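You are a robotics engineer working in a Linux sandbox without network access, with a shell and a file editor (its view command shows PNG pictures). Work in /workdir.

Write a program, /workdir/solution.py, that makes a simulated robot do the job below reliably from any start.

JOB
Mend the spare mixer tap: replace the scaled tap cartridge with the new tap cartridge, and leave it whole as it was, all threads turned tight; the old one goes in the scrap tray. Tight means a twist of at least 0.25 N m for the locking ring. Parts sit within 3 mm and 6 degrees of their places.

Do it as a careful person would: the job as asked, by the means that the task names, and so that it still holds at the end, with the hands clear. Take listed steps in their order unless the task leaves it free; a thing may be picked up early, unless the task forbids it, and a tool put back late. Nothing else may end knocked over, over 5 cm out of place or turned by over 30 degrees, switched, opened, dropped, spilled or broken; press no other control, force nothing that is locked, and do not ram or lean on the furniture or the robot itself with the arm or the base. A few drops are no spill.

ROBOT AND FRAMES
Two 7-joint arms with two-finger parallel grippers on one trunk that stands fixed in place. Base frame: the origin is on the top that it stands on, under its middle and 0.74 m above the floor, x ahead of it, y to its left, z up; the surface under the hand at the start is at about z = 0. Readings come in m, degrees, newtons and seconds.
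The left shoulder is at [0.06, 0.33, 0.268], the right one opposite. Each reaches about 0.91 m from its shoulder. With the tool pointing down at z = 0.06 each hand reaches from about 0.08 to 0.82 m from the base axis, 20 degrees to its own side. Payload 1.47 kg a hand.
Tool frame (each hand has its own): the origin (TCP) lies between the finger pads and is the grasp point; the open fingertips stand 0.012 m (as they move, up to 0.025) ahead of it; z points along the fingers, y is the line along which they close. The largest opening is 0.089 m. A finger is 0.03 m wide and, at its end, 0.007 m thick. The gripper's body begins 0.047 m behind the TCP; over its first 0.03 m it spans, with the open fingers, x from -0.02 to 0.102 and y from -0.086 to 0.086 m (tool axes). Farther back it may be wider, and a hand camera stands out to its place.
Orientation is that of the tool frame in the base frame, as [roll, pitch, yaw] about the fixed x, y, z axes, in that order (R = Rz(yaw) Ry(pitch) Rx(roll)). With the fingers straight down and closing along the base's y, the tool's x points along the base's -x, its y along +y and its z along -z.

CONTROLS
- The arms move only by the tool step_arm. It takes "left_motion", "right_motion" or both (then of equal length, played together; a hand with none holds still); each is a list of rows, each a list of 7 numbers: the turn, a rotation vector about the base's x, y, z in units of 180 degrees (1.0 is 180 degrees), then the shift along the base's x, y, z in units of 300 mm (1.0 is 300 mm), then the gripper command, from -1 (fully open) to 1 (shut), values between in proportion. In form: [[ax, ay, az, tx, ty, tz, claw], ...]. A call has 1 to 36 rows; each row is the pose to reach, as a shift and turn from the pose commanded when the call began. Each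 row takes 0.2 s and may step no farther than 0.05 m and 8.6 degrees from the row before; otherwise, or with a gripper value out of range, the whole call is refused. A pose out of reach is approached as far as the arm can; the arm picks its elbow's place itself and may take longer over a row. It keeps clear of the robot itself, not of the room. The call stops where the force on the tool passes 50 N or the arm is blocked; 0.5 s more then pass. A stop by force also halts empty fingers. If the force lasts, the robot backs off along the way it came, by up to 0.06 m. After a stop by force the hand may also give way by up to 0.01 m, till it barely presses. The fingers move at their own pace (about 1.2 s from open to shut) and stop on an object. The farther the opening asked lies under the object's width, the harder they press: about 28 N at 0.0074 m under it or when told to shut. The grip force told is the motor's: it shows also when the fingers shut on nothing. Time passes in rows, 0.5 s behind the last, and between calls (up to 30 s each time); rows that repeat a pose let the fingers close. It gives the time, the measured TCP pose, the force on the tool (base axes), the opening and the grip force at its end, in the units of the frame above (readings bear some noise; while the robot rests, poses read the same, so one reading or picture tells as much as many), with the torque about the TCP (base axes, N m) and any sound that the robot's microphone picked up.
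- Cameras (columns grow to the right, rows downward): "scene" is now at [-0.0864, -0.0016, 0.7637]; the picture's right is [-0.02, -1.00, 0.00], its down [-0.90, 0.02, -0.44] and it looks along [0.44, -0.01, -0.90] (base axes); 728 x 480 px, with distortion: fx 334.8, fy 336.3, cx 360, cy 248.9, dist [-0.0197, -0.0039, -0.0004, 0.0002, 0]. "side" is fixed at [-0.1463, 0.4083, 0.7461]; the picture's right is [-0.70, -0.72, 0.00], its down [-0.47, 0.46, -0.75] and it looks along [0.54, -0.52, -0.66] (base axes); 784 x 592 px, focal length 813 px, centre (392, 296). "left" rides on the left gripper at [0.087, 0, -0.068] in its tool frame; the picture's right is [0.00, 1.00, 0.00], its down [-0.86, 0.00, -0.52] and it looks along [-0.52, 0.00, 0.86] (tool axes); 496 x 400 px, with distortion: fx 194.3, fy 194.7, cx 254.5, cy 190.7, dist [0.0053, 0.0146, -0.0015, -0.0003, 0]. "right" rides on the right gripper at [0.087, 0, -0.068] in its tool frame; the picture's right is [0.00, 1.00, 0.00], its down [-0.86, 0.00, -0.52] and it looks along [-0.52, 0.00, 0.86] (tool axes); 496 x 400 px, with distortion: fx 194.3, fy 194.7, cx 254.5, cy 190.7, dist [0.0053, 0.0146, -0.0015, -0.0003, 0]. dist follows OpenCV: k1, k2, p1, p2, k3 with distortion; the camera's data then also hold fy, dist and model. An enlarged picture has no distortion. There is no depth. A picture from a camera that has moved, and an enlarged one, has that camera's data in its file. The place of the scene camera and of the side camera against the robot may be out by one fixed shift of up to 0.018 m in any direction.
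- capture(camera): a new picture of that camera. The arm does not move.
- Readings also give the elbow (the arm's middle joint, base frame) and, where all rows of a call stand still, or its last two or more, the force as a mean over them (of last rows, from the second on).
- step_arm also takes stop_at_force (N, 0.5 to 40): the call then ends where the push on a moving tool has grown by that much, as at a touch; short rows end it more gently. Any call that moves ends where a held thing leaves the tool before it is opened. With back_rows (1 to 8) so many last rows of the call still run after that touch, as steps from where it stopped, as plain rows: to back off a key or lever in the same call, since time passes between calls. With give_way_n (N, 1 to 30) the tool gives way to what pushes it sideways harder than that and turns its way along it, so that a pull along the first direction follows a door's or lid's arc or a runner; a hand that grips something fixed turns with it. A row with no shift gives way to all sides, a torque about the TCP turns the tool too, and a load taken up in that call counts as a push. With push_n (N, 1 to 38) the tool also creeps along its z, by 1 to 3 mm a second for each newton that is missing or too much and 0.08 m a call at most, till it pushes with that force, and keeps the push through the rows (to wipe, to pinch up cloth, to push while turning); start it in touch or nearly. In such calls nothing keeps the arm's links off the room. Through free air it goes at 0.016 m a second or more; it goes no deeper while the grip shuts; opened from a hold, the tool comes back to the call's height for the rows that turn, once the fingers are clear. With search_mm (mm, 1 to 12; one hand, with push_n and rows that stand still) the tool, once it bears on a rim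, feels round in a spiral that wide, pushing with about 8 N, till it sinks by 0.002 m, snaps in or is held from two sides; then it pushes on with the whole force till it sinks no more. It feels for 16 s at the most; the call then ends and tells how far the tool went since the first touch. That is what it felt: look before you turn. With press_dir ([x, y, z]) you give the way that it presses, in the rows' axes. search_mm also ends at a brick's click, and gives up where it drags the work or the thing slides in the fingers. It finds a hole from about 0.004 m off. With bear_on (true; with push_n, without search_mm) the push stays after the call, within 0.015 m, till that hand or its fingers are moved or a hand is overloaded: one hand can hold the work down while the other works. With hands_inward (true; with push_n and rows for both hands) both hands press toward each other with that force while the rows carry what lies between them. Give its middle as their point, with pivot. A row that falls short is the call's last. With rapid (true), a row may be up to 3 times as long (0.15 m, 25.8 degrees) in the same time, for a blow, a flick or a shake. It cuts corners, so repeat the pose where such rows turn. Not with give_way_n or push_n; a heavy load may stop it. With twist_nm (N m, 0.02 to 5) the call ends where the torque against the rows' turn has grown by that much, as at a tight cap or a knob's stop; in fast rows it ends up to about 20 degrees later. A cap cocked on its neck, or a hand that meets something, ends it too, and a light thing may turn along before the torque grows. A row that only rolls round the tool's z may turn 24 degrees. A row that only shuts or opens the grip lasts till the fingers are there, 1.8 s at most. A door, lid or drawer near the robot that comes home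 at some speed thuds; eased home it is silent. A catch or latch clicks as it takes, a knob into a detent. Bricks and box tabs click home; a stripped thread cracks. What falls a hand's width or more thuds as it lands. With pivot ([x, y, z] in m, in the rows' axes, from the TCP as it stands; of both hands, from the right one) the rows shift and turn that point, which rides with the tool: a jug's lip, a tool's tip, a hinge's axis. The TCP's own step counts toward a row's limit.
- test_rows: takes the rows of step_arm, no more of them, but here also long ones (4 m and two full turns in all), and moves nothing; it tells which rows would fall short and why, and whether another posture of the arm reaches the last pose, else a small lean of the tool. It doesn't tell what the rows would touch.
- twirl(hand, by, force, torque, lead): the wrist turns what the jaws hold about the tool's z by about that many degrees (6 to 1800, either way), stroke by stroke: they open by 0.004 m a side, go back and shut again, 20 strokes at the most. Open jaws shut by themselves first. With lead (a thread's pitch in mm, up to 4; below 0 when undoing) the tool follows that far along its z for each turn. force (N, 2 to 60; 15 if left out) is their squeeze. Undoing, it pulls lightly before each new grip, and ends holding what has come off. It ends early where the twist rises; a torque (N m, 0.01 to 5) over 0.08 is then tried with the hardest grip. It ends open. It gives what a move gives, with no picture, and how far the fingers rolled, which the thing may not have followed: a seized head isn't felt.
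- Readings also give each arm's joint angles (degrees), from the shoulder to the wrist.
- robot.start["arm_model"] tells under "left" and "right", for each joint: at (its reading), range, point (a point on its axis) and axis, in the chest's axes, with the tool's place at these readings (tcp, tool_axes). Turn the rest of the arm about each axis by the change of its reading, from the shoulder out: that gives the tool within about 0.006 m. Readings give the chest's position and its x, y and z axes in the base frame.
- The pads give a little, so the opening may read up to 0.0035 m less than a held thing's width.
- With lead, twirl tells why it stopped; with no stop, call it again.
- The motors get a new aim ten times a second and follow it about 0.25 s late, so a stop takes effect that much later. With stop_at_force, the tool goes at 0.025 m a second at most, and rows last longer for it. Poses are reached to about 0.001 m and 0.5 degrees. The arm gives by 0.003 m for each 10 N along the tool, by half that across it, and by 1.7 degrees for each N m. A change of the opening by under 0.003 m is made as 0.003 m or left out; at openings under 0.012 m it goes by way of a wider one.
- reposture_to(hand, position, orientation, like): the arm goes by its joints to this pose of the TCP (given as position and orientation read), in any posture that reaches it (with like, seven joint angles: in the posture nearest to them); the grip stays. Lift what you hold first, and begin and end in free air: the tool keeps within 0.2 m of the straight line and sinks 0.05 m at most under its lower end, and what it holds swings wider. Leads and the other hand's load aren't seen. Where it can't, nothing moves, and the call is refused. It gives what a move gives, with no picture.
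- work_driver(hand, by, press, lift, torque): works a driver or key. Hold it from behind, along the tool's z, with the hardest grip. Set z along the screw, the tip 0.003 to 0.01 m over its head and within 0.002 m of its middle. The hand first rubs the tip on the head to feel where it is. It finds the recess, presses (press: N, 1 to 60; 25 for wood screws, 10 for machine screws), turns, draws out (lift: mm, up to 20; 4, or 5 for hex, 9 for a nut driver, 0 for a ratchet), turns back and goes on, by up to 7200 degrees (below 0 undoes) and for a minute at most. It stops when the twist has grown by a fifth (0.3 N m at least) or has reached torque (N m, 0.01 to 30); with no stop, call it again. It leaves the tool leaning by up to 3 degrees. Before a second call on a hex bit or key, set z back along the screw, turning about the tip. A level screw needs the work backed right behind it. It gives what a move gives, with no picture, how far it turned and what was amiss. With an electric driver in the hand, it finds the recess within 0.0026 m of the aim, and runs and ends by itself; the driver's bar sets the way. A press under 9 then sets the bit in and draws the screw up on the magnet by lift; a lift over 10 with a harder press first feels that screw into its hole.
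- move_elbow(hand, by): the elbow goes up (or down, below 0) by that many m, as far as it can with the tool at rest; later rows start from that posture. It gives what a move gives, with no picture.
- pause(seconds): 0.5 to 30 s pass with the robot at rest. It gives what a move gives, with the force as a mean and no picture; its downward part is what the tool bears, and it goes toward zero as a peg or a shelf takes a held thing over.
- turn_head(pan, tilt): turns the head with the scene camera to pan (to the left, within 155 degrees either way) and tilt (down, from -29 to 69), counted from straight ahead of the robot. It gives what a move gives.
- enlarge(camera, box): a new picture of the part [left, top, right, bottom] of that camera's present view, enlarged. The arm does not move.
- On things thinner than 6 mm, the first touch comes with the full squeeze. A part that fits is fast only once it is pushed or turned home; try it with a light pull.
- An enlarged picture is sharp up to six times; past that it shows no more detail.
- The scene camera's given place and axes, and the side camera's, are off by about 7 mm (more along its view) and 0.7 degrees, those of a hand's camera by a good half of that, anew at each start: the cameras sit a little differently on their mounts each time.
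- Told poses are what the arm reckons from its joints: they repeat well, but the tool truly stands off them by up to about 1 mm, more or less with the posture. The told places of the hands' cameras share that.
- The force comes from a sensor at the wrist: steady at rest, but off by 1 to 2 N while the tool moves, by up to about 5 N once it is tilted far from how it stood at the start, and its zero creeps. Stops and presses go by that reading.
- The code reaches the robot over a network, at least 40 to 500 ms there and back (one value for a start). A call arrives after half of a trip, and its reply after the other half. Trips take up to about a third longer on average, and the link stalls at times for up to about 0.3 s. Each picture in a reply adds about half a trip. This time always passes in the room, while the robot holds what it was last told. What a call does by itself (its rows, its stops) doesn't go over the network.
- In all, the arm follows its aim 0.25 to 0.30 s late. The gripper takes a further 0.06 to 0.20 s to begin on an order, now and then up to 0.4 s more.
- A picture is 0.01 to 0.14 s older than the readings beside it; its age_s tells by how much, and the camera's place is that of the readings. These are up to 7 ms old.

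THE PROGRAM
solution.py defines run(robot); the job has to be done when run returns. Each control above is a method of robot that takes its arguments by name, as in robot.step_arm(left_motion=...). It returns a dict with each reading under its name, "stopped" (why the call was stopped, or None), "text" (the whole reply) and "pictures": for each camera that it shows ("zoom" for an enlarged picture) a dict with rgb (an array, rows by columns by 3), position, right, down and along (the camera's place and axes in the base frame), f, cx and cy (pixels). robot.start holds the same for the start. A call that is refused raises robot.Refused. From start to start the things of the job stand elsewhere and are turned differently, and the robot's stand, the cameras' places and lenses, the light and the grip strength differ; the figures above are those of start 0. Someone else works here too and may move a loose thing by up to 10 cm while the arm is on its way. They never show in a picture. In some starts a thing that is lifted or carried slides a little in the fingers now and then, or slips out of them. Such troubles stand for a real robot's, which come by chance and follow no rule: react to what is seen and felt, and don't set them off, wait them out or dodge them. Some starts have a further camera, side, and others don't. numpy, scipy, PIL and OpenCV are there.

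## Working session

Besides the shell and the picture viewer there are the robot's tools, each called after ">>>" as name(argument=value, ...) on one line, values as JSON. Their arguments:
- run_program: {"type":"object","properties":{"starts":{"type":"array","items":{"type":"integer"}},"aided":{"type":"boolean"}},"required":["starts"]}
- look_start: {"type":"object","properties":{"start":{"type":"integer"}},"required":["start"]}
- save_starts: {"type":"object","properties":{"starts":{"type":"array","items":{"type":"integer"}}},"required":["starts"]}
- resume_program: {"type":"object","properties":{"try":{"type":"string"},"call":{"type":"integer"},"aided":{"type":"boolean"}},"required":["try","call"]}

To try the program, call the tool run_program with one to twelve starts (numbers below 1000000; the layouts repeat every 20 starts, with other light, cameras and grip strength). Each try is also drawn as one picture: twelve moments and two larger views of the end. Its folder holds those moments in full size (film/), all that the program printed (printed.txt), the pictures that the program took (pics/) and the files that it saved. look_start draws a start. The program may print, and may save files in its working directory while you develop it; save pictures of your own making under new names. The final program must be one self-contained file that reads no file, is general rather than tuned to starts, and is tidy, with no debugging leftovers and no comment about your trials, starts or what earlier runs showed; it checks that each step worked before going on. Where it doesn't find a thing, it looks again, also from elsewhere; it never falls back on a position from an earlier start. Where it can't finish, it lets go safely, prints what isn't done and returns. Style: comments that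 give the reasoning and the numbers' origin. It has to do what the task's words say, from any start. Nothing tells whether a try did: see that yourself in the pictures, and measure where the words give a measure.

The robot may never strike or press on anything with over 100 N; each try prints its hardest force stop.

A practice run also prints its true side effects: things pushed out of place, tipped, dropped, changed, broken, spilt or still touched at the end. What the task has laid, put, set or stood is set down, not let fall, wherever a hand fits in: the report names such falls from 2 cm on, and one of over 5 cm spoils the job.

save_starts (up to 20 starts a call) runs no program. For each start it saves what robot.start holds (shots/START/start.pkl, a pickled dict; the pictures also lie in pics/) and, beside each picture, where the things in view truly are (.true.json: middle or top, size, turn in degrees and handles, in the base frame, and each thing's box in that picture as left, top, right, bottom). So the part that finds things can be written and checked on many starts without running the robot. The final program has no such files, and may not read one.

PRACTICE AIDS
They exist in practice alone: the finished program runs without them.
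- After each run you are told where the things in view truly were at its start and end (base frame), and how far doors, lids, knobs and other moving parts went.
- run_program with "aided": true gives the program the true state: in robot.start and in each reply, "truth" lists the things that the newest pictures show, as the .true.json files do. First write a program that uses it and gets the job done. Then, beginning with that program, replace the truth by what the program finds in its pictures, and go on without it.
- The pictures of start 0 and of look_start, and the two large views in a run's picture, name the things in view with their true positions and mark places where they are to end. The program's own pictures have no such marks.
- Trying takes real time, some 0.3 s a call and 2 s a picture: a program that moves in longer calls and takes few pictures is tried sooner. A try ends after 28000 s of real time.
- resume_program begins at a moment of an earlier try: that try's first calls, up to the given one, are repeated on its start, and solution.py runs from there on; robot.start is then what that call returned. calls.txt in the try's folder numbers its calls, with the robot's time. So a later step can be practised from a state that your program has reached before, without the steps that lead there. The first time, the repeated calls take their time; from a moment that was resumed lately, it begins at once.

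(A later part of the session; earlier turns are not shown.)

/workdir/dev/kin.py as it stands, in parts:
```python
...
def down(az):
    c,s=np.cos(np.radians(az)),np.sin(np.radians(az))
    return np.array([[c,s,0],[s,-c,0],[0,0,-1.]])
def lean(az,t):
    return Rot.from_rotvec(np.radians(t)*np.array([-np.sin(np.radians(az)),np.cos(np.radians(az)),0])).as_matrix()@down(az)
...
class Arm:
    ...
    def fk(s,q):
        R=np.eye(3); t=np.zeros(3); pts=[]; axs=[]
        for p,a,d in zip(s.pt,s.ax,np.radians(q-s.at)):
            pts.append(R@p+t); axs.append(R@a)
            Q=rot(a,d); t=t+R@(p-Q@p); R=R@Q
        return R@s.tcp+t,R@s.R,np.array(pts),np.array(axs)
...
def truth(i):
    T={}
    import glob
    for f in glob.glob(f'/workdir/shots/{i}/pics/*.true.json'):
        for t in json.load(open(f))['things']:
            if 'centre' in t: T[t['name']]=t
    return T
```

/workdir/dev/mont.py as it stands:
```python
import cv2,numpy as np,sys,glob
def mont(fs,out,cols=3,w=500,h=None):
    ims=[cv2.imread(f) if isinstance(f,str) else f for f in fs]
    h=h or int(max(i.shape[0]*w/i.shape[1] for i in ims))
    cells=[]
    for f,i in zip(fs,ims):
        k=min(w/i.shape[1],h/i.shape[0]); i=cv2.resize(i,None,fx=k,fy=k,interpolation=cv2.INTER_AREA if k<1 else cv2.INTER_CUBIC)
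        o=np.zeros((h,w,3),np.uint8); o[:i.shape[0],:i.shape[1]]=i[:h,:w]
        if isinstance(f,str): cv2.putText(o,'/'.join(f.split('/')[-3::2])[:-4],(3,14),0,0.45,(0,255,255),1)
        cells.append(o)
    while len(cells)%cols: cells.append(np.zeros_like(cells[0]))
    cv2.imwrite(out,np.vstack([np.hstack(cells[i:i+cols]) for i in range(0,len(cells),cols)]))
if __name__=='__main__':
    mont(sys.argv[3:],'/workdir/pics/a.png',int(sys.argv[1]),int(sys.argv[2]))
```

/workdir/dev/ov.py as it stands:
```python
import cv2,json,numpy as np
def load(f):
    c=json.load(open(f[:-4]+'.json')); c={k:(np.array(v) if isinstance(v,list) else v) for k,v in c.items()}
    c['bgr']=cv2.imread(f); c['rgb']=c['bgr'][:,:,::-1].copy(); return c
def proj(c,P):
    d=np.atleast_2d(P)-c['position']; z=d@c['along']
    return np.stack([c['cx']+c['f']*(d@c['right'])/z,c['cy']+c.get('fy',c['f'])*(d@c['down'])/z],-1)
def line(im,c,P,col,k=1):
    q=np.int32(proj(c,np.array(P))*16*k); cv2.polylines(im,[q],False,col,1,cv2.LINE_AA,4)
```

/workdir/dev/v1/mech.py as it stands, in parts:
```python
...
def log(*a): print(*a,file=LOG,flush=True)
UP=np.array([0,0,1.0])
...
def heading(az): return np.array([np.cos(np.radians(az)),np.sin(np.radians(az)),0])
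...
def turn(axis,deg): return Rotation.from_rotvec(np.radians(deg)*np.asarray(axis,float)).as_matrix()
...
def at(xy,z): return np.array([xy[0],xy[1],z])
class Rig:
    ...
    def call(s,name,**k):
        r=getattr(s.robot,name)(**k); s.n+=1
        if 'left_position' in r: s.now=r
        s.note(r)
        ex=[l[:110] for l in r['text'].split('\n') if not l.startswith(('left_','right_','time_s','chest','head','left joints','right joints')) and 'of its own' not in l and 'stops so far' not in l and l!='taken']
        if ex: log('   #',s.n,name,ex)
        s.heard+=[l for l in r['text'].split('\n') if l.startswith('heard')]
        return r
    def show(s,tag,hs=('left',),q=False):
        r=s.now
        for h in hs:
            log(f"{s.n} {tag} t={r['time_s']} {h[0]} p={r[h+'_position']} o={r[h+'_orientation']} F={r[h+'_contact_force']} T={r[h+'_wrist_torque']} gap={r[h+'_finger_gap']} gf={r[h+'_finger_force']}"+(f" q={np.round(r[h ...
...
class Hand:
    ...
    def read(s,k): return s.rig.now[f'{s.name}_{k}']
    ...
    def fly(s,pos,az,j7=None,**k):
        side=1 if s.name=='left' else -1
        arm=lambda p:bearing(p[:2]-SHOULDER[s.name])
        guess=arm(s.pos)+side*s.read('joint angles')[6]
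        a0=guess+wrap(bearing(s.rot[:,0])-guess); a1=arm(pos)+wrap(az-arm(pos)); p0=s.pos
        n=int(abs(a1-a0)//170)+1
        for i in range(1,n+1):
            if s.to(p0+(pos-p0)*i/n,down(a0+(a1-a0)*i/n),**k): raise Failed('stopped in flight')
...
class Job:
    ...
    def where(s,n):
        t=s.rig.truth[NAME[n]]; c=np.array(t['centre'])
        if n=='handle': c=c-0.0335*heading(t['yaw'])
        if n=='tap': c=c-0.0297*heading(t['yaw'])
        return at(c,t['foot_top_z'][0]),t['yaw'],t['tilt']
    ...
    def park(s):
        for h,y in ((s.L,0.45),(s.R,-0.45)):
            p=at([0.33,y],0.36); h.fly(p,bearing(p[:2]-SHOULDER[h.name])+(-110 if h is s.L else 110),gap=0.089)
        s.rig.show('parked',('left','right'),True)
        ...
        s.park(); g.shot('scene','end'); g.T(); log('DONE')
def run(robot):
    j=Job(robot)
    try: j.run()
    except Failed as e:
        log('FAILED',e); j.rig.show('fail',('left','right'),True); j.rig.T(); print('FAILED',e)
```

View /workdir/runs/018_start11/film.png

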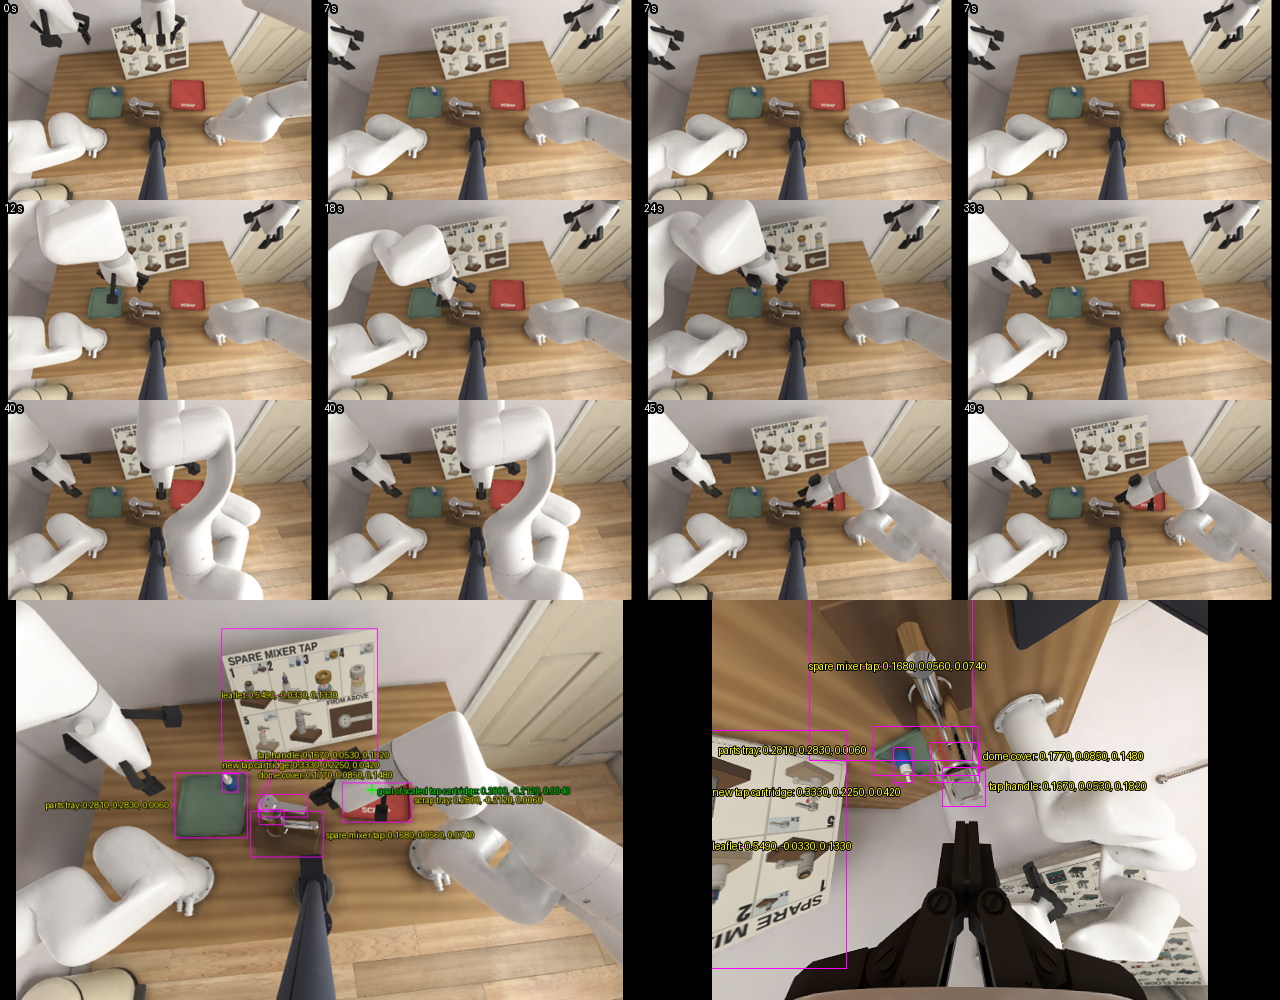

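```bash
cd /workdir; cat > dev/holdgeo.py <<'E'
import pickle,numpy as np,sys
sys.path.insert(0,'dev')
from kin import *
from scipy.spatial import cKDTree
st=pickle.load(open('shots/0/start.pkl','rb'))
A=Arm(st,'right')
p,R,pts,axs=A.fk(A.at)
print(np.round((pts-p)@R,3)); print(np.round(axs@R,2))
for j4 in (140,150,160,165,170,175,180):
    q=A.at.copy(); q[3]=j4; p,R,pts,axs=A.fk(q); w=p-R[:,2]*0.3
    print(j4, [round(float(np.linalg.norm(pts[k]-[0.06,-0.33,0.268])),3) for k in (4,5,6)])
def box(x,y,z,d=0.005):
    g=[np.linspace(a,b,max(2,int(abs(b-a)/d)+1)) for a,b in (x,y,z)]
    return np.stack(np.meshgrid(*g),-1).reshape(-1,3)
def grip(gap):
    P=[]
    for s in (1,-1):
        P+=[box((-.015,.015),(s*gap/2,s*(gap/2+.012)),(-.02,.023)),box((-.018,.018),(s*gap/2,s*(gap/2+.03)),(-.04,-.02)),box((-.02,.02),(0,s*(.052+gap*.39)),(-.085,-.04))]
    P+=[box((-.035,.035),(-.049,.049),(-.16,-.06)),box((0,.107),(-.02,.02),(-.097,-.063)),box((-.054,-.03),(-.016,.016),(-.115,-.078)),box((-.045,.045),(-.045,.045),(-.3,-.16),0.01)]
    return np.vstack(P)
hd=lambda az:np.array([np.cos(np.radians(az)),np.sin(np.radians(az)),0])
def pose(ax,az,tilt,side,r=0.066):
    u=hd(az); sp=u*np.cos(0.21)+np.array([0,0,np.sin(0.21)])
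    S=Rot.from_rotvec(-sp*np.radians(side)).as_matrix(); R=S@lean(az,tilt)
    g=np.array([ax[0],ax[1],0.087+(r-0.066)*0.213])+u*r
    return g-R[:,2]*0.008,R,S@(np.array([0,0,np.cos(0.21)])-u*np.sin(0.21))
lever=cKDTree(np.vstack([box((0,.089),(-.01,.01),(.183,.197),0.003),box((-.027,.027),(-.027,.027),(.11,.197))]))
left=[]
for a in range(0,360,15): left.append(grip(0.075)@down(a).T+[0,0,0.16])
left=cKDTree(np.vstack(left))
ax=[]
for i in range(20):
    T=truth(i); t=T['spare mixer tap']; y=t['yaw']; ax.append((np.array(t['centre'][:2])-0.03*hd(y)[:2],y,T['leaflet']))
if __name__=='__main__':
  for tilt in (35,40,46):
    for side in (20,30,40,50):
        p,R,n=pose([0,0],0,tilt,side); G=grip(0.0228)@R.T+p; Go=grip(0.05)@R.T+p
        cl=min(lever.query(Go+n*d)[0].min() for d in (0,0.02,0.04,0.06,0.1))
        W=[];Lf=[]
        for a,y,lf in ax:
            p,R,n=pose(a,y,tilt,side); W.append(np.linalg.norm(p-R[:,2]*0.30-[0.06,-0.33,0.268]))
            g=grip(0.05)@R.T+p+n*0.05; c=np.array(lf['centre']); u=hd(lf['yaw']); v=hd(lf['yaw']+90)
            L=np.array([[c[0],c[1],0]+u*s+v*(-0.096+0.17*t)+[0,0,0.265*t] for s in np.linspace(-.21,.21,43) for t in np.linspace(0,1,30)])
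            Lf.append(cKDTree(L).query(g)[0].min())
        print(tilt,side,'lever',round(cl,3),'left',round(left.query(G)[0].min(),3),'zmin',round(Go[:,2].min(),3),'wrist',np.round(sorted(W)[:5],3),'leaf',np.round(sorted(Lf)[:3],3))
E
python3 dev/holdgeo.py; grep -hE " (tilted|low|at) t=" runs/018_start{0,7}/log.txt | cut -c1-220
```

```text
[[ 0.441 -0.257  0.09 ]
 [ 0.441 -0.257  0.09 ]
 [ 0.402 -0.254 -0.2  ]
 [ 0.358 -0.225 -0.194]
 [ 0.064 -0.041 -0.247]
 [ 0.064 -0.041 -0.247]
 [-0.     0.    -0.15 ]]
[[ 0.   -0.   -1.  ]
 [ 0.12  0.99 -0.  ]
 [-0.13  0.01 -0.99]
 [ 0.54  0.84 -0.06]
 [-0.84  0.54  0.07]
 [ 0.54  0.84 -0.  ]
 [ 0.    0.    1.  ]]
140 [0.342, 0.342, 0.318]
150 [0.293, 0.293, 0.266]
160 [0.243, 0.243, 0.216]
165 [0.217, 0.217, 0.192]
170 [0.191, 0.191, 0.171]
175 [0.165, 0.165, 0.152]
180 [0.139, 0.139, 0.138]
35 20 lever 0.0 left 0.001 zmin 0.055 wrist [0.204 0.227 0.238 0.257 0.258] leaf [0.064 0.07  0.075]
35 30 lever 0.0 left 0.003 zmin 0.051 wrist [0.21  0.247 0.253 0.272 0.284] leaf [0.043 0.056 0.059]
35 40 lever 0.0 left 0.007 zmin 0.048 wrist [0.219 0.266 0.268 0.286 0.309] leaf [0.01  0.038 0.043]
35 50 lever 0.0 left 0.01 zmin 0.046 wrist [0.229 0.284 0.284 0.3   0.331] leaf [0.002 0.003 0.018]
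40 20 lever 0.0 left 0.007 zmin 0.055 wrist [0.179 0.205 0.214 0.234 0.241] leaf [0.056 0.069 0.074]
40 30 lever 0.0 left 0.012 zmin 0.051 wrist [0.185 0.224 0.229 0.248 0.266] leaf [0.027 0.056 0.06 ]
40 40 lever 0.0 left 0.012 zmin 0.047 wrist [0.194 0.243 0.244 0.262 0.29 ] leaf [0.002 0.039 0.044]
40 50 lever 0.0 left 0.014 zmin 0.046 wrist [0.204 0.26  0.261 0.276 0.312] leaf [0.001 0.003 0.025]
46 20 lever 0.0 left 0.017 zmin 0.055 wrist [0.15  0.18  0.187 0.207 0.223] leaf [0.034 0.068 0.073]
46 30 lever 0.0 left 0.02 zmin 0.05 wrist [0.157 0.199 0.202 0.22  0.247] leaf [0.009 0.056 0.06 ]
46 40 lever 0.0 left 0.019 zmin 0.047 wrist [0.165 0.217 0.217 0.234 0.269] leaf [0.001 0.039 0.045]
46 50 lever 0.001 left 0.018 zmin 0.045 wrist [0.176 0.232 0.235 0.247 0.289] leaf [0.001 0.007 0.03 ]
22 tilted t=38.0 r p=[0.2608, -0.0363, 0.3002] o=[153.3, 42.3, -113.0] F=[0.8, 0.2, 0.3] T=[-0.04, 0.06, 0.09] gap=0.0888 gf=0.1 q=[-38, -63, 42, 148, 80, 112, 93]
23 low t=40.6 r p=[0.2599, -0.0358, 0.1385] o=[152.9, 42.3, -113.0] F=[0.8, -0.1, 0.1] T=[-0.01, 0.08, 0.1] gap=0.0548 gf=0.1 q=[-16, -29, 49, 161, 86, 67, 74]
27 at t=47.2 r p=[0.2473, 0.0147, 0.0924] o=[153.0, 42.2, -112.8] F=[0.7, 0.0, 0.3] T=[-0.03, 0.06, 0.08] gap=0.0548 gf=0.0 q=[-20, -12, 66, 156, 97, 49, 67]
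23 tilted t=42.5 r p=[0.3024, -0.1539, 0.3005] o=[153.6, 42.1, -118.9] F=[-0.6, -0.4, -0.2] T=[0.02, -0.06, -0.07] gap=0.0888 gf=0.1 q=[-18, -43, 13, 150, 54, 92, 91]
24 low t=44.8 r p=[0.3016, -0.1537, 0.138] o=[153.1, 42.1, -119.1] F=[-0.1, -0.2, -0.1] T=[0.0, -0.02, -0.03] gap=0.0547 gf=0.1 q=[-18, -25, 22, 163, 65, 68, 69]
28 at t=51.7 r p=[0.295, -0.1019, 0.0925] o=[153.1, 42.1, -118.7] F=[-0.4, -0.5, -0.3] T=[0.04, -0.04, -0.06] gap=0.0547 gf=0.0 q=[-11, -13, 31, 163, 80, 55, 63]
```

```bash
cd /workdir; cat >> dev/holdgeo.py <<'E'
E
python3 - <<'E'
import sys; sys.path.insert(0,'/workdir/dev')
import io,contextlib
with contextlib.redirect_stdout(io.StringIO()):
    from holdgeo import *
cyl=np.array([[.0275*np.cos(a),.0275*np.sin(a),z] for a in np.linspace(0,6.28,40) for z in np.arange(.04,.197,.004)])
lever=cKDTree(np.vstack([box((0,.089),(-.01,.01),(.187,.197),0.003),cyl]))
for tilt in (35,40,46,52):
    for side in (20,30,40,50,60):
        p,R,n=pose([0,0],0,tilt,side); G=grip(0.0228)@R.T+p; Go=grip(0.05)@R.T+p
        c0=lever.query(G)[0].min()
        cl=min(lever.query(Go-R[:,2]*d)[0].min() for d in (0,0.02,0.04,0.06))
        up=[min(lever.query(Go-R[:,2]*b+[0,0,d])[0].min() for d in np.arange(0,0.2,0.02)) for b in (0.04,0.05,0.06,0.07)]
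        print(tilt,side,'shut',round(c0,3),'in',round(cl,3),'up',np.round(up,3),'left',round(left.query(G)[0].min(),3),'zmin',round(Go[:,2].min(),3))
E
python3 - <<'E'
s=open('/workdir/dev/v1/mech.py').read()
s=s[:s.index('def run(robot):')]+'''
def run(robot):
    j=Job(robot); g=j.rig; j.park(); g.call('capture',camera='scene'); p,az,_=j.where('tap'); axis=p[:2]; h=g.right
    h.fly(at([0.36,-0.2],0.33),az+10); g.show('ready',('right',),True)
    for tilt in (38,42,46):
      for side in (20,30,40,50,60):
        u=heading(az); sp=u*np.cos(0.21)+UP*np.sin(0.21)
        R=turn(-sp,side)@turn(heading(az+90),tilt)@down(az)
        p=at(axis,0.087)+u*0.066-R[:,2]*0.008; pre=p-R[:,2]*0.055
        rv=Rotation.from_matrix(R@h.rot.T).as_rotvec(degrees=True)/180
        rows=[[*map(float,rv),*map(float,(q-h.pos)/0.3),-1.0] for q in (at(pre+[0.06,0,0],0.26),pre+[0.02,0,0.04],pre,p,p-UP*0.008)]
        r=robot.test_rows(right_motion=rows); log(tilt,side,r['text'][:330].replace('\\n',' | '),[k for k in r if k not in('text',)] if side==20 and tilt==38 else '')
'''
open('/workdir/solution.py','w').write(s)
E
```

```text
35 20 shut 0.0 in 0.0 up [0.    0.001 0.001 0.001] left 0.001 zmin 0.055
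35 30 shut 0.001 in 0.001 up [0.001 0.001 0.001 0.001] left 0.003 zmin 0.051
35 40 shut 0.002 in 0.002 up [0.    0.    0.    0.001] left 0.007 zmin 0.048
35 50 shut 0.004 in 0.001 up [0.    0.001 0.    0.001] left 0.01 zmin 0.046
35 60 shut 0.015 in 0.004 up [0.001 0.001 0.002 0.007] left 0.013 zmin 0.045
40 20 shut 0.006 in 0.006 up [0.001 0.001 0.001 0.003] left 0.007 zmin 0.055
40 30 shut 0.001 in 0.001 up [0.001 0.001 0.001 0.002] left 0.012 zmin 0.051
40 40 shut 0.003 in 0.003 up [0.001 0.    0.001 0.002] left 0.012 zmin 0.047
40 50 shut 0.008 in 0.002 up [0.    0.    0.001 0.002] left 0.014 zmin 0.046
40 60 shut 0.015 in 0.004 up [0.    0.001 0.002 0.007] left 0.015 zmin 0.044
46 20 shut 0.007 in 0.007 up [0.002 0.002 0.002 0.007] left 0.017 zmin 0.055
46 30 shut 0.008 in 0.008 up [0.    0.    0.001 0.004] left 0.02 zmin 0.05
46 40 shut 0.008 in 0.008 up [0.001 0.001 0.    0.004] left 0.019 zmin 0.047
46 50 shut 0.013 in 0.006 up [0.    0.    0.    0.004] left 0.018 zmin 0.045
46 60 shut 0.014 in 0.006 up [0.    0.001 0.003 0.008] left 0.018 zmin 0.041
52 20 shut 0.013 in 0.013 up [0.003 0.003 0.003 0.01 ] left 0.026 zmin 0.044
52 30 shut 0.015 in 0.015 up [0.001 0.002 0.001 0.009] left 0.025 zmin 0.045
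52 40 shut 0.015 in 0.015 up [0.    0.001 0.002 0.008] left 0.023 zmin 0.047
52 50 shut 0.016 in 0.01 up [0.    0.001 0.002 0.008] left 0.021 zmin 0.045
52 60 shut 0.014 in 0.009 up [0.    0.001 0.003 0.009] left 0.021 zmin 0.039
```

>>> run_program(starts=[11,12,15,13,17,14,10,3], aided=true)

```text
start 11: the program ran to its end; ended at 16 s after 20 calls; force stops 0; side effects: none; picture: runs/019_start11/film.png
truly, at the start (base frame, m): spare mixer tap middle [0.168, 0.056, 0.074], turned -107.0 degrees; new tap cartridge middle [0.333, 0.225, 0.042], turned -93.0 degrees; dome cover middle [0.177, 0.085, 0.148], turned -107.0 degrees; tap handle middle [0.167, 0.053, 0.182], turned -107.0 degrees; scrap tray top [0.28, -0.212, 0.004], turned -99.0 degrees; leaflet middle [0.549, -0.033, 0.133], turned -82.0 degrees; scrap tray middle [0.28, -0.212, 0.006], turned -99.0 degrees; parts tray middle [0.281, 0.283, 0.006], turned -93.0 degrees
truly, at the end (base frame, m): spare mixer tap middle [0.168, 0.056, 0.074], turned -107.0 degrees; new tap cartridge middle [0.333, 0.225, 0.042], turned -93.0 degrees; dome cover middle [0.177, 0.085, 0.148], turned -107.0 degrees; tap handle middle [0.167, 0.053, 0.182], turned -107.0 degrees; scrap tray top [0.28, -0.212, 0.004], turned -99.0 degrees; scrap tray middle [0.28, -0.212, 0.006], turned -99.0 degrees; leaflet middle [0.549, -0.033, 0.133], turned -82.0 degrees; parts tray middle [0.281, 0.283, 0.006], turned -93.0 degrees

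start 12: the program ran to its end; ended at 13 s after 20 calls; force stops 0; side effects: none; picture: runs/019_start12/film.png
truly, at the start (base frame, m): spare mixer tap middle [0.173, 0.06, 0.074], turned -97.0 degrees; new tap cartridge middle [0.357, 0.219, 0.042], turned -89.0 degrees; dome cover middle [0.177, 0.09, 0.148], turned -97.0 degrees; tap handle middle [0.173, 0.056, 0.182], turned -97.0 degrees; scrap tray top [0.278, -0.205, 0.004], turned -88.0 degrees; leaflet middle [0.544, 0.043, 0.133], turned -82.0 degrees; parts tray middle [0.301, 0.273, 0.006], turned -89.0 degrees; scrap tray middle [0.278, -0.205, 0.006], turned -88.0 degrees
truly, at the end (base frame, m): spare mixer tap middle [0.173, 0.06, 0.074], turned -97.0 degrees; new tap cartridge middle [0.357, 0.219, 0.042], turned -89.0 degrees; dome cover middle [0.177, 0.09, 0.148], turned -97.0 degrees; tap handle middle [0.173, 0.056, 0.182], turned -97.0 degrees; scrap tray top [0.278, -0.205, 0.004], turned -88.0 degrees; scrap tray middle [0.278, -0.205, 0.006], turned -88.0 degrees; leaflet middle [0.544, 0.043, 0.133], turned -82.0 degrees; parts tray middle [0.301, 0.273, 0.006], turned -89.0 degrees

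start 15: the program ran to its end; ended at 13 s after 19 calls; force stops 0; side effects: none; picture: runs/019_start15/film.png
truly, at the start (base frame, m): spare mixer tap middle [0.192, 0.059, 0.074], turned -89.0 degrees; new tap cartridge middle [0.414, 0.246, 0.042], turned -84.0 degrees; dome cover middle [0.191, 0.089, 0.148], turned -89.0 degrees; tap handle middle [0.192, 0.055, 0.182], turned -89.0 degrees; scrap tray top [0.33, -0.183, 0.004], turned -93.0 degrees; leaflet middle [0.605, -0.009, 0.133], turned -84.0 degrees; parts tray middle [0.354, 0.295, 0.006], turned -84.0 degrees; scrap tray middle [0.33, -0.183, 0.006], turned -93.0 degrees
truly, at the end (base frame, m): spare mixer tap middle [0.192, 0.059, 0.074], turned -89.0 degrees; new tap cartridge middle [0.414, 0.246, 0.042], turned -84.0 degrees; dome cover middle [0.191, 0.089, 0.148], turned -89.0 degrees; tap handle middle [0.192, 0.055, 0.182], turned -89.0 degrees; scrap tray top [0.33, -0.183, 0.004], turned -93.0 degrees; scrap tray middle [0.33, -0.183, 0.006], turned -93.0 degrees; parts tray middle [0.354, 0.295, 0.006], turned -84.0 degrees; leaflet middle [0.605, -0.009, 0.133], turned -84.0 degrees

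start 13: the program ran to its end; ended at 18 s after 20 calls; force stops 0; side effects: none; picture: runs/019_start13/film.png
truly, at the start (base frame, m): spare mixer tap middle [0.234, 0.003, 0.074], turned -104.0 degrees; new tap cartridge middle [0.427, 0.195, 0.042], turned -96.0 degrees; dome cover middle [0.241, 0.032, 0.148], turned -104.0 degrees; tap handle middle [0.233, 0.0, 0.182], turned -104.0 degrees; scrap tray top [0.37, -0.26, 0.004], turned -88.0 degrees; leaflet middle [0.606, -0.1, 0.133], turned -96.0 degrees; scrap tray middle [0.37, -0.26, 0.006], turned -88.0 degrees; parts tray middle [0.378, 0.255, 0.006], turned -96.0 degrees
truly, at the end (base frame, m): spare mixer tap middle [0.234, 0.003, 0.074], turned -104.0 degrees; new tap cartridge middle [0.427, 0.195, 0.042], turned -96.0 degrees; dome cover middle [0.241, 0.032, 0.148], turned -104.0 degrees; tap handle middle [0.233, 0.0, 0.182], turned -104.0 degrees; scrap tray top [0.37, -0.26, 0.004], turned -88.0 degrees; scrap tray middle [0.37, -0.26, 0.006], turned -88.0 degrees; leaflet middle [0.606, -0.1, 0.133], turned -96.0 degrees; parts tray middle [0.378, 0.255, 0.006], turned -96.0 degrees

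start 17: the program ran to its end; ended at 20 s after 20 calls; force stops 0; side effects: none; picture: runs/019_start17/film.png
truly, at the start (base frame, m): spare mixer tap middle [0.272, -0.056, 0.074], turned -100.0 degrees; new tap cartridge middle [0.351, 0.161, 0.042], turned -98.0 degrees; dome cover middle [0.277, -0.026, 0.148], turned -100.0 degrees; tap handle middle [0.271, -0.059, 0.182], turned -100.0 degrees; scrap tray top [0.303, -0.32, 0.004], turned -63.0 degrees; leaflet middle [0.562, -0.142, 0.133], turned -92.0 degrees; parts tray middle [0.304, 0.223, 0.006], turned -98.0 degrees; scrap tray middle [0.303, -0.32, 0.006], turned -63.0 degrees
truly, at the end (base frame, m): spare mixer tap middle [0.272, -0.056, 0.074], turned -100.0 degrees; new tap cartridge middle [0.351, 0.161, 0.042], turned -98.0 degrees; dome cover middle [0.277, -0.026, 0.148], turned -100.0 degrees; tap handle middle [0.271, -0.059, 0.182], turned -100.0 degrees; scrap tray top [0.303, -0.32, 0.004], turned -63.0 degrees; leaflet middle [0.562, -0.142, 0.133], turned -92.0 degrees; scrap tray middle [0.303, -0.32, 0.006], turned -63.0 degrees; parts tray middle [0.304, 0.223, 0.006], turned -98.0 degrees

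start 14: the program ran to its end; ended at 13 s after 19 calls; force stops 0; side effects: none; picture: runs/019_start14/film.png
truly, at the start (base frame, m): spare mixer tap middle [0.335, -0.008, 0.074], turned -41.0 degrees; new tap cartridge middle [0.378, 0.184, 0.042], turned -97.0 degrees; dome cover middle [0.312, 0.012, 0.148], turned -41.0 degrees; tap handle middle [0.337, -0.01, 0.182], turned -41.0 degrees; scrap tray top [0.295, -0.245, 0.004], turned -91.0 degrees; leaflet middle [0.566, -0.036, 0.133], turned -92.0 degrees; scrap tray middle [0.295, -0.245, 0.006], turned -91.0 degrees; parts tray middle [0.33, 0.245, 0.006], turned -97.0 degrees
truly, at the end (base frame, m): spare mixer tap middle [0.335, -0.008, 0.074], turned -41.0 degrees; new tap cartridge middle [0.378, 0.184, 0.042], turned -97.0 degrees; dome cover middle [0.312, 0.012, 0.148], turned -41.0 degrees; tap handle middle [0.337, -0.01, 0.182], turned -41.0 degrees; scrap tray top [0.295, -0.245, 0.004], turned -91.0 degrees; scrap tray middle [0.295, -0.245, 0.006], turned -91.0 degrees; leaflet middle [0.566, -0.036, 0.133], turned -92.0 degrees; parts tray middle [0.33, 0.245, 0.006], turned -97.0 degrees

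start 10: the program ran to its end; ended at 12 s after 19 calls; force stops 0; side effects: none; picture: runs/019_start10/film.png
truly, at the start (base frame, m): spare mixer tap middle [0.351, -0.065, 0.074], turned -90.0 degrees; new tap cartridge middle [0.328, 0.123, 0.042], turned -97.0 degrees; dome cover middle [0.351, -0.035, 0.148], turned -90.0 degrees; tap handle middle [0.351, -0.069, 0.182], turned -90.0 degrees; scrap tray top [0.296, -0.281, 0.004], turned -96.0 degrees; leaflet middle [0.539, -0.126, 0.133], turned -89.0 degrees; parts tray middle [0.28, 0.184, 0.006], turned -97.0 degrees; scrap tray middle [0.296, -0.281, 0.006], turned -96.0 degrees
truly, at the end (base frame, m): spare mixer tap middle [0.351, -0.065, 0.074], turned -90.0 degrees; new tap cartridge middle [0.328, 0.123, 0.042], turned -97.0 degrees; dome cover middle [0.351, -0.035, 0.148], turned -90.0 degrees; tap handle middle [0.351, -0.069, 0.182], turned -90.0 degrees; scrap tray top [0.296, -0.281, 0.004], turned -96.0 degrees; leaflet middle [0.539, -0.126, 0.133], turned -89.0 degrees; scrap tray middle [0.296, -0.281, 0.006], turned -96.0 degrees; parts tray middle [0.28, 0.184, 0.006], turned -97.0 degrees

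start 3: the program ran to its end; ended at 20 s after 20 calls; force stops 0; side effects: none; picture: runs/019_start3/film.png
truly, at the start (base frame, m): spare mixer tap middle [0.322, 0.151, 0.074], turned -83.0 degrees; new tap cartridge middle [0.315, 0.37, 0.042], turned -85.0 degrees; dome cover middle [0.318, 0.181, 0.148], turned -83.0 degrees; tap handle middle [0.322, 0.147, 0.182], turned -83.0 degrees; scrap tray top [0.234, -0.105, 0.004], turned -78.0 degrees; leaflet middle [0.514, 0.119, 0.133], turned -92.0 degrees
truly, at the end (base frame, m): spare mixer tap middle [0.322, 0.151, 0.074], turned -83.0 degrees; new tap cartridge middle [0.315, 0.37, 0.042], turned -85.0 degrees; dome cover middle [0.318, 0.181, 0.148], turned -83.0 degrees; tap handle middle [0.322, 0.147, 0.182], turned -83.0 degrees; scrap tray top [0.234, -0.105, 0.004], turned -78.0 degrees; scrap tray middle [0.234, -0.105, 0.006], turned -78.0 degrees; parts tray middle [0.255, 0.42, 0.006], turned -85.0 degrees; leaflet middle [0.514, 0.119, 0.133], turned -92.0 degrees
```

```bash
cd /workdir; cut -c1-330 runs/019_start11/log.txt | head -12; for s in 12 15 13 17 14 10 3; do echo == $s; grep -E "^[0-9]+ [0-9]+ " runs/019_start$s/log.txt | awk '{printf "%s/%s:%s ", $1,$2,($0 ~ /short|out of reach|meet/)?"X":"ok"}'; echo; done
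```

```text
2 parked t=6.9 l p=[0.3302, 0.45, 0.3598] o=[-179.9, 0.2, -86.0] F=[0.2, -0.7, 0.0] T=[0.1, 0.02, -0.01] gap=0.0887 gf=0.0 q=[30, -46, -33, 125, -23, 95, -82]
2 parked t=6.9 r p=[0.3303, -0.4499, 0.3596] o=[-179.9, -0.2, 86.2] F=[-0.6, -0.2, 0.3] T=[0.02, -0.09, -0.01] gap=0.0887 gf=0.1 q=[6, -38, -20, 126, -12, 90, -96]
5 ready t=14.0 r p=[0.3599, -0.1997, 0.3298] o=[-179.8, -0.3, -97.4] F=[-0.7, 0.1, -0.2] T=[0.0, -0.1, 0.0] gap=0.0887 gf=0.1 q=[-35, -43, 40, 126, 26, 89, 94]
38 20 every row is in reach ['stopped', 'every row is in reach', 'truth', 'pictures']
38 30 every row is in reach 
38 40 every row is in reach 
38 50 every row is in reach 
38 60 every row is in reach 
42 20 right hand would fall short: row 2, 3 (row 2: the arm would meet the robot's body; short by 0.009 m and 0.0 degrees; another posture of the arm reaches the last pose) 
42 30 right hand would fall short: row 3 (row 3: the arm would meet the robot's body; short by 0.031 m and 0.0 degrees; another posture of the arm reaches the last pose) 
42 40 right hand would fall short: row 3 (row 3: the arm would meet the robot's body; short by 0.011 m and 0.0 degrees; another posture of the arm reaches the last pose) 
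42 50 every row is in reach 
== 12
38/20:ok 38/30:ok 38/40:ok 38/50:ok 38/60:ok 42/20:ok 42/30:ok 42/40:ok 42/50:ok 42/60:ok 46/20:ok 46/30:ok 46/40:ok 46/50:ok 46/60:ok 
== 15
38/20:ok 38/30:ok 38/40:ok 38/50:ok 38/60:ok 42/20:ok 42/30:ok 42/40:ok 42/50:ok 42/60:ok 46/20:ok 46/30:ok 46/40:ok 46/50:ok 46/60:ok 
== 13
38/20:ok 38/30:ok 38/40:ok 38/50:ok 38/60:ok 42/20:ok 42/30:ok 42/40:ok 42/50:ok 42/60:ok 46/20:X 46/30:ok 46/40:ok 46/50:ok 46/60:ok 
== 17
38/20:ok 38/30:ok 38/40:ok 38/50:ok 38/60:ok 42/20:ok 42/30:ok 42/40:ok 42/50:ok 42/60:ok 46/20:ok 46/30:ok 46/40:ok 46/50:ok 46/60:ok 
== 14
38/20:ok 38/30:ok 38/40:ok 38/50:ok 38/60:X 42/20:ok 42/30:ok 42/40:ok 42/50:ok 42/60:X 46/20:ok 46/30:ok 46/40:ok 46/50:ok 46/60:ok 
== 10
38/20:ok 38/30:ok 38/40:ok 38/50:ok 38/60:ok 42/20:ok 42/30:ok 42/40:ok 42/50:ok 42/60:ok 46/20:ok 46/30:ok 46/40:ok 46/50:ok 46/60:ok 
== 3
38/20:ok 38/30:ok 38/40:ok 38/50:ok 38/60:ok 42/20:ok 42/30:ok 42/40:ok 42/50:ok 42/60:ok 46/20:ok 46/30:ok 46/40:ok 46/50:ok 46/60:ok 
```

```bash
cd /workdir; cut -c1-250 runs/019_start11/log.txt | tail -n 6; grep -h "^46 20" runs/019_start13/log.txt; grep -h "38 60" runs/019_start14/log.txt; grep -E "inhand" runs/018_start0/log.txt | cut -c1-110 | awk 'NR%1==0' | head -70
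```

```text
42 60 every row is in reach 
46 20 right hand would fall short: row 2, 3, 4, 5 (row 2: the arm would meet the robot's body; short by 0.05 m and 0.0 degrees; another posture of the arm reaches the last pose) 
46 30 right hand would fall short: row 2, 3, 4, 5 (row 2: the arm would meet the robot's body; short by 0.033 m and 0.0 degrees; another posture of the arm reaches the last pose) 
46 40 right hand would fall short: row 2, 3, 4 (row 2: the arm would meet the robot's body; short by 0.02 m and 0.0 degrees; another posture of the arm reaches the last pose) 
46 50 right hand would fall short: row 2, 3, 4 (row 2: the arm would meet the robot's body; short by 0.011 m and 0.0 degrees; another posture of the arm reaches the last pose) 
46 60 right hand would fall short: row 3 (row 3: the arm would meet the robot's body; short by 0.032 m and 0.0 degrees; another posture of the arm reaches the last pose) 
46 20 right hand would fall short: row 3, 4, 5 (row 3: the arm would meet the robot's body; short by 0.034 m and 0.0 degrees; another posture of the arm reaches the last pose) 
38 60 right hand would fall short: row 1 (row 1: the arm is stretched; short by 0.021 m and 7.0 degrees; another posture of the arm reaches the last pose) 
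   inhand handle grip n=40 t=64.1 at [ 0.5 -0.3 26.3] tilt 0 yaw 0 gap 0.0436
   inhand handle pulled n=52 t=78.0 at [ 0.3 -0.3 25.9] tilt 0 yaw 1 gap 0.0436
   inhand handle up n=53 t=79.6 at [-0.3 -0.  25.7] tilt 0 yaw 1 gap 0.0436
   inhand handle over n=56 t=85.9 at [ 0.1 -0.3 25.9] tilt 1 yaw 1 gap 0.0436
   inhand handle low n=57 t=87.9 at [ 0.1 -0.5 25.8] tilt 0 yaw 0 gap 0.0436
   inhand handle down n=58 t=90.4 at [ 0.1 -0.5 26. ] tilt 0 yaw 0 gap 0.0436
   inhand dome grip n=72 t=110.1 at [ 0.3 -0.2 25.2] tilt 0 yaw -110 gap 0.0548
   inhand dome pulled n=80 t=119.0 at [ 0.5  0.1 25.6] tilt 0 yaw -109 gap 0.0548
   inhand dome up n=81 t=121.3 at [ 0.3 -0.6 25.4] tilt 0 yaw -109 gap 0.0548
   inhand dome over n=83 t=124.9 at [ 0.7 -0.3 25.6] tilt 0 yaw -110 gap 0.0548
   inhand dome low n=84 t=127.1 at [ 0.5 -0.3 25. ] tilt 0 yaw -109 gap 0.0548
   inhand dome down n=85 t=129.6 at [ 0.7 -0.2 25.1] tilt 0 yaw -109 gap 0.0548
   inhand ring grip n=101 t=149.7 at [ 0.1  0.1 25.7] tilt 0 yaw 84 gap 0.0476
   inhand ring stroke n=104 t=157.7 at [ 0.5  0.3 25.6] tilt 0 yaw 82 gap 0.0476
   inhand ring stroke n=109 t=175.3 at [ 0.2 -0.1 24.5] tilt 0 yaw -36 gap 0.0476
   inhand ring stroke n=114 t=192.6 at [-0.2 -0.1 24.5] tilt 0 yaw -157 gap 0.048
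   inhand ring stroke n=120 t=211.0 at [-0.3  0.1 24.4] tilt 0 yaw 84 gap 0.0476
   inhand ring stroke n=128 t=231.5 at [ 0.4  0.1 24.3] tilt 0 yaw -36 gap 0.0472
   inhand ring stroke n=135 t=251.0 at [ 0.2 -0.2 24.4] tilt 0 yaw -156 gap 0.048
   inhand ring up n=137 t=254.3 at [ 0.1  0.1 24. ] tilt 0 yaw -156 gap 0.048
   inhand ring over n=139 t=259.1 at [-0.3  0.3 24.9] tilt 0 yaw -156 gap 0.048
   inhand ring low n=140 t=261.2 at [-0.4 -0.3 24.6] tilt 0 yaw -156 gap 0.048
   inhand ring down n=141 t=263.6 at [-0.1  0.2 24.5] tilt 0 yaw -156 gap 0.048
   inhand old grip n=157 t=284.0 at [ 0.9 -0.2 65.2] tilt 0 yaw -109 gap 0.024
   inhand old pulled n=173 t=303.9 at [ 1.3  0.3 65.8] tilt 0 yaw -109 gap 0.024
   inhand old up n=174 t=305.1 at [ 0.7 -0.7 65.2] tilt 0 yaw -109 gap 0.024
   inhand old over n=182 t=318.9 at [ 0.5 -0.3 64.8] tilt 1 yaw -110 gap 0.024
   inhand old low n=183 t=320.8 at [ 1.  -0.2 65.4] tilt 0 yaw -110 gap 0.024
   inhand old down n=184 t=323.2 at [ 0.9 -0.5 65.3] tilt 0 yaw -110 gap 0.024
   inhand new grip n=200 t=344.5 at [-0.2 -0.1 65.1] tilt 0 yaw 28 gap 0.024
   inhand new up n=202 t=347.3 at [ 0.1  0.1 65.4] tilt 0 yaw 28 gap 0.024
   inhand new over n=203 t=351.5 at [-0.1  0.7 65.3] tilt 1 yaw 29 gap 0.024
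   inhand ring grip n=257 t=417.9 at [-0.3 -0.2 24.1] tilt 0 yaw -156 gap 0.048
   inhand ring up n=259 t=421.1 at [-0.8 -0.1 24.5] tilt 0 yaw -156 gap 0.048
   inhand ring over n=260 t=425.8 at [-0.2 -0.3 24.4] tilt 0 yaw -156 gap 0.048
   inhand dome grip n=363 t=630.9 at [ 0.3 -0.3 25.5] tilt 0 yaw -109 gap 0.0548
   inhand dome up n=365 t=634.2 at [-0.4 -0.2 25.5] tilt 0 yaw -109 gap 0.0548
   inhand dome over n=366 t=637.8 at [-0.1  0.1 25. ] tilt 1 yaw -110 gap 0.0548
   inhand handle grip n=424 t=710.1 at [-0.  -0.2 25.4] tilt 0 yaw -0 gap 0.0436
   inhand handle up n=426 t=713.3 at [ 0.2 -0.1 25.3] tilt 0 yaw -0 gap 0.0436
   inhand handle over n=428 t=719.4 at [-0.3  0.2 25.8] tilt 0 yaw 0 gap 0.0436
```

```bash
cd /workdir; sed -i 's/box((-.035,.035),(-.049,.049),(-.16,-.06))/box((-.035,.035),(-.049,.049),(-.16,-.085)),box((-.02,.035),(-.049,.049),(-.085,-.047))/' dev/holdgeo.py; python3 - <<'E'
import sys; sys.path.insert(0,'/workdir/dev')
from holdgeo import *
cyl=np.array([[.0275*np.cos(a),.0275*np.sin(a),z] for a in np.linspace(0,6.28,40) for z in np.arange(.04,.197,.004)])
lever=cKDTree(np.vstack([box((0,.089),(-.01,.01),(.187,.197),0.003),cyl]))
def leaf(lf):
    c=np.array(lf['centre']); u=hd(lf['yaw']); v=hd(lf['yaw']+90)
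    return cKDTree(np.array([[c[0],c[1],0]+u*s+v*(-0.096+0.15*t)+[0,0,0.265*t] for s in np.linspace(-.21,.21,43) for t in np.linspace(0,1,30)]))
for tilt,side in ((48,20),(46,20),(46,30),(46,40),(44,50),(42,50),(42,60),(39,60)):
    p,R,n=pose([0,0],0,tilt,side); G=grip(0.0228)@R.T+p; Go=grip(0.045)@R.T+p
    out=[]
    for back,du,dl in ((0.05,0.4,0.0),(0.05,0.35,0.3),(0.05,0.2,0.5),(0.04,0.3,0.6),(0.055,0.0,0.6)):
        cl=min(lever.query(Go-R[:,2]*back+d*np.array([du,dl,1]))[0].min() for d in np.arange(0,0.16,0.01))
        Lf=[]
        for a,y,lf in ax:
            p2,R2,_=pose(a,y,tilt,side); g=grip(0.045)[::7]@R2.T+p2-R2[:,2]*back; L=leaf(lf)
            Lf.append(min(L.query(g+d*(du*hd(y)+dl*hd(y+90)+[0,0,1]))[0].min() for d in (0,0.05,0.1,0.15)))
        out.append((round(cl,3),round(min(Lf),3),round(min(Lf[i] for i in (11,12,13,15)),3)))
    print(tilt,side,'shut',round(lever.query(G)[0].min(),3),'open',round(lever.query(Go)[0].min(),3),np.array(out).tolist())
E
```

```text
[[ 0.441 -0.257  0.09 ]
 [ 0.441 -0.257  0.09 ]
 [ 0.402 -0.254 -0.2  ]
 [ 0.358 -0.225 -0.194]
 [ 0.064 -0.041 -0.247]
 [ 0.064 -0.041 -0.247]
 [-0.     0.    -0.15 ]]
[[ 0.   -0.   -1.  ]
 [ 0.12  0.99 -0.  ]
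 [-0.13  0.01 -0.99]
 [ 0.54  0.84 -0.06]
 [-0.84  0.54  0.07]
 [ 0.54  0.84 -0.  ]
 [ 0.    0.    1.  ]]
140 [0.342, 0.342, 0.318]
150 [0.293, 0.293, 0.266]
160 [0.243, 0.243, 0.216]
165 [0.217, 0.217, 0.192]
170 [0.191, 0.191, 0.171]
175 [0.165, 0.165, 0.152]
180 [0.139, 0.139, 0.138]
48 20 shut 0.008 open 0.008 [[0.015, 0.002, 0.253], [0.01, 0.002, 0.253], [0.003, 0.002, 0.253], [0.003, 0.005, 0.251], [0.002, 0.004, 0.251]]
46 20 shut 0.007 open 0.007 [[0.014, 0.001, 0.253], [0.009, 0.001, 0.253], [0.003, 0.001, 0.253], [0.003, 0.005, 0.25], [0.002, 0.006, 0.251]]
46 30 shut 0.017 open 0.017 [[0.01, 0.004, 0.243], [0.007, 0.004, 0.243], [0.002, 0.004, 0.243], [0.007, 0.002, 0.241], [0.005, 0.003, 0.241]]
46 40 shut 0.014 open 0.012 [[0.009, 0.002, 0.232], [0.006, 0.003, 0.232], [0.007, 0.003, 0.232], [0.011, 0.002, 0.231], [0.009, 0.001, 0.229]]
44 50 shut 0.011 open 0.005 [[0.007, 0.002, 0.221], [0.009, 0.002, 0.221], [0.012, 0.002, 0.221], [0.013, 0.001, 0.222], [0.014, 0.002, 0.217]]
42 50 shut 0.009 open 0.004 [[0.006, 0.001, 0.22], [0.009, 0.001, 0.22], [0.012, 0.001, 0.22], [0.011, 0.001, 0.22], [0.013, 0.001, 0.216]]
42 60 shut 0.014 open 0.006 [[0.007, 0.001, 0.191], [0.014, 0.002, 0.191], [0.017, 0.002, 0.191], [0.018, 0.001, 0.191], [0.017, 0.001, 0.191]]
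39 60 shut 0.015 open 0.006 [[0.005, 0.001, 0.18], [0.014, 0.001, 0.18], [0.017, 0.001, 0.18], [0.018, 0.0, 0.18], [0.018, 0.001, 0.178]]
```

```bash
cd /workdir; python3 - <<'E'
import sys; sys.path.insert(0,'/workdir/dev')
from ov import *
c=load('start0/pics/000_side.png')
def hit(u,v,z):
    d=c['along']+c['right']*(u-c['cx'])/c['f']+c['down']*(v-c['cy'])/c['f']; return c['position']+d*(z-c['position'][2])/d[2]
a,b,t=hit(165,483,0),hit(389,287,0),hit(295,92,0.265)
print(a,b,t,np.linalg.norm(a-b),t-b)
E
python3 dev/mont.py 3 600 runs/018_start0/k000_parked.png runs/018_start7/k000_parked.png runs/018_start11/k000_parked.png runs/019_start14/pics/*scene.png runs/019_start10/pics/*scene.png  runs/019_start3/pics/*scene.png; ls runs/019_start14/pics
```

```text
[0.41260539 0.21531818 0.        ] [ 0.4794226  -0.19113886  0.        ] [ 0.60855744 -0.15301207  0.265     ] 0.4119124512637248 [0.12913484 0.03812679 0.265     ]
000_left.json
000_left.png
000_right.json
000_right.png
000_scene.json
000_scene.png
000_side.json
000_side.png
004_scene.json
004_scene.png
```

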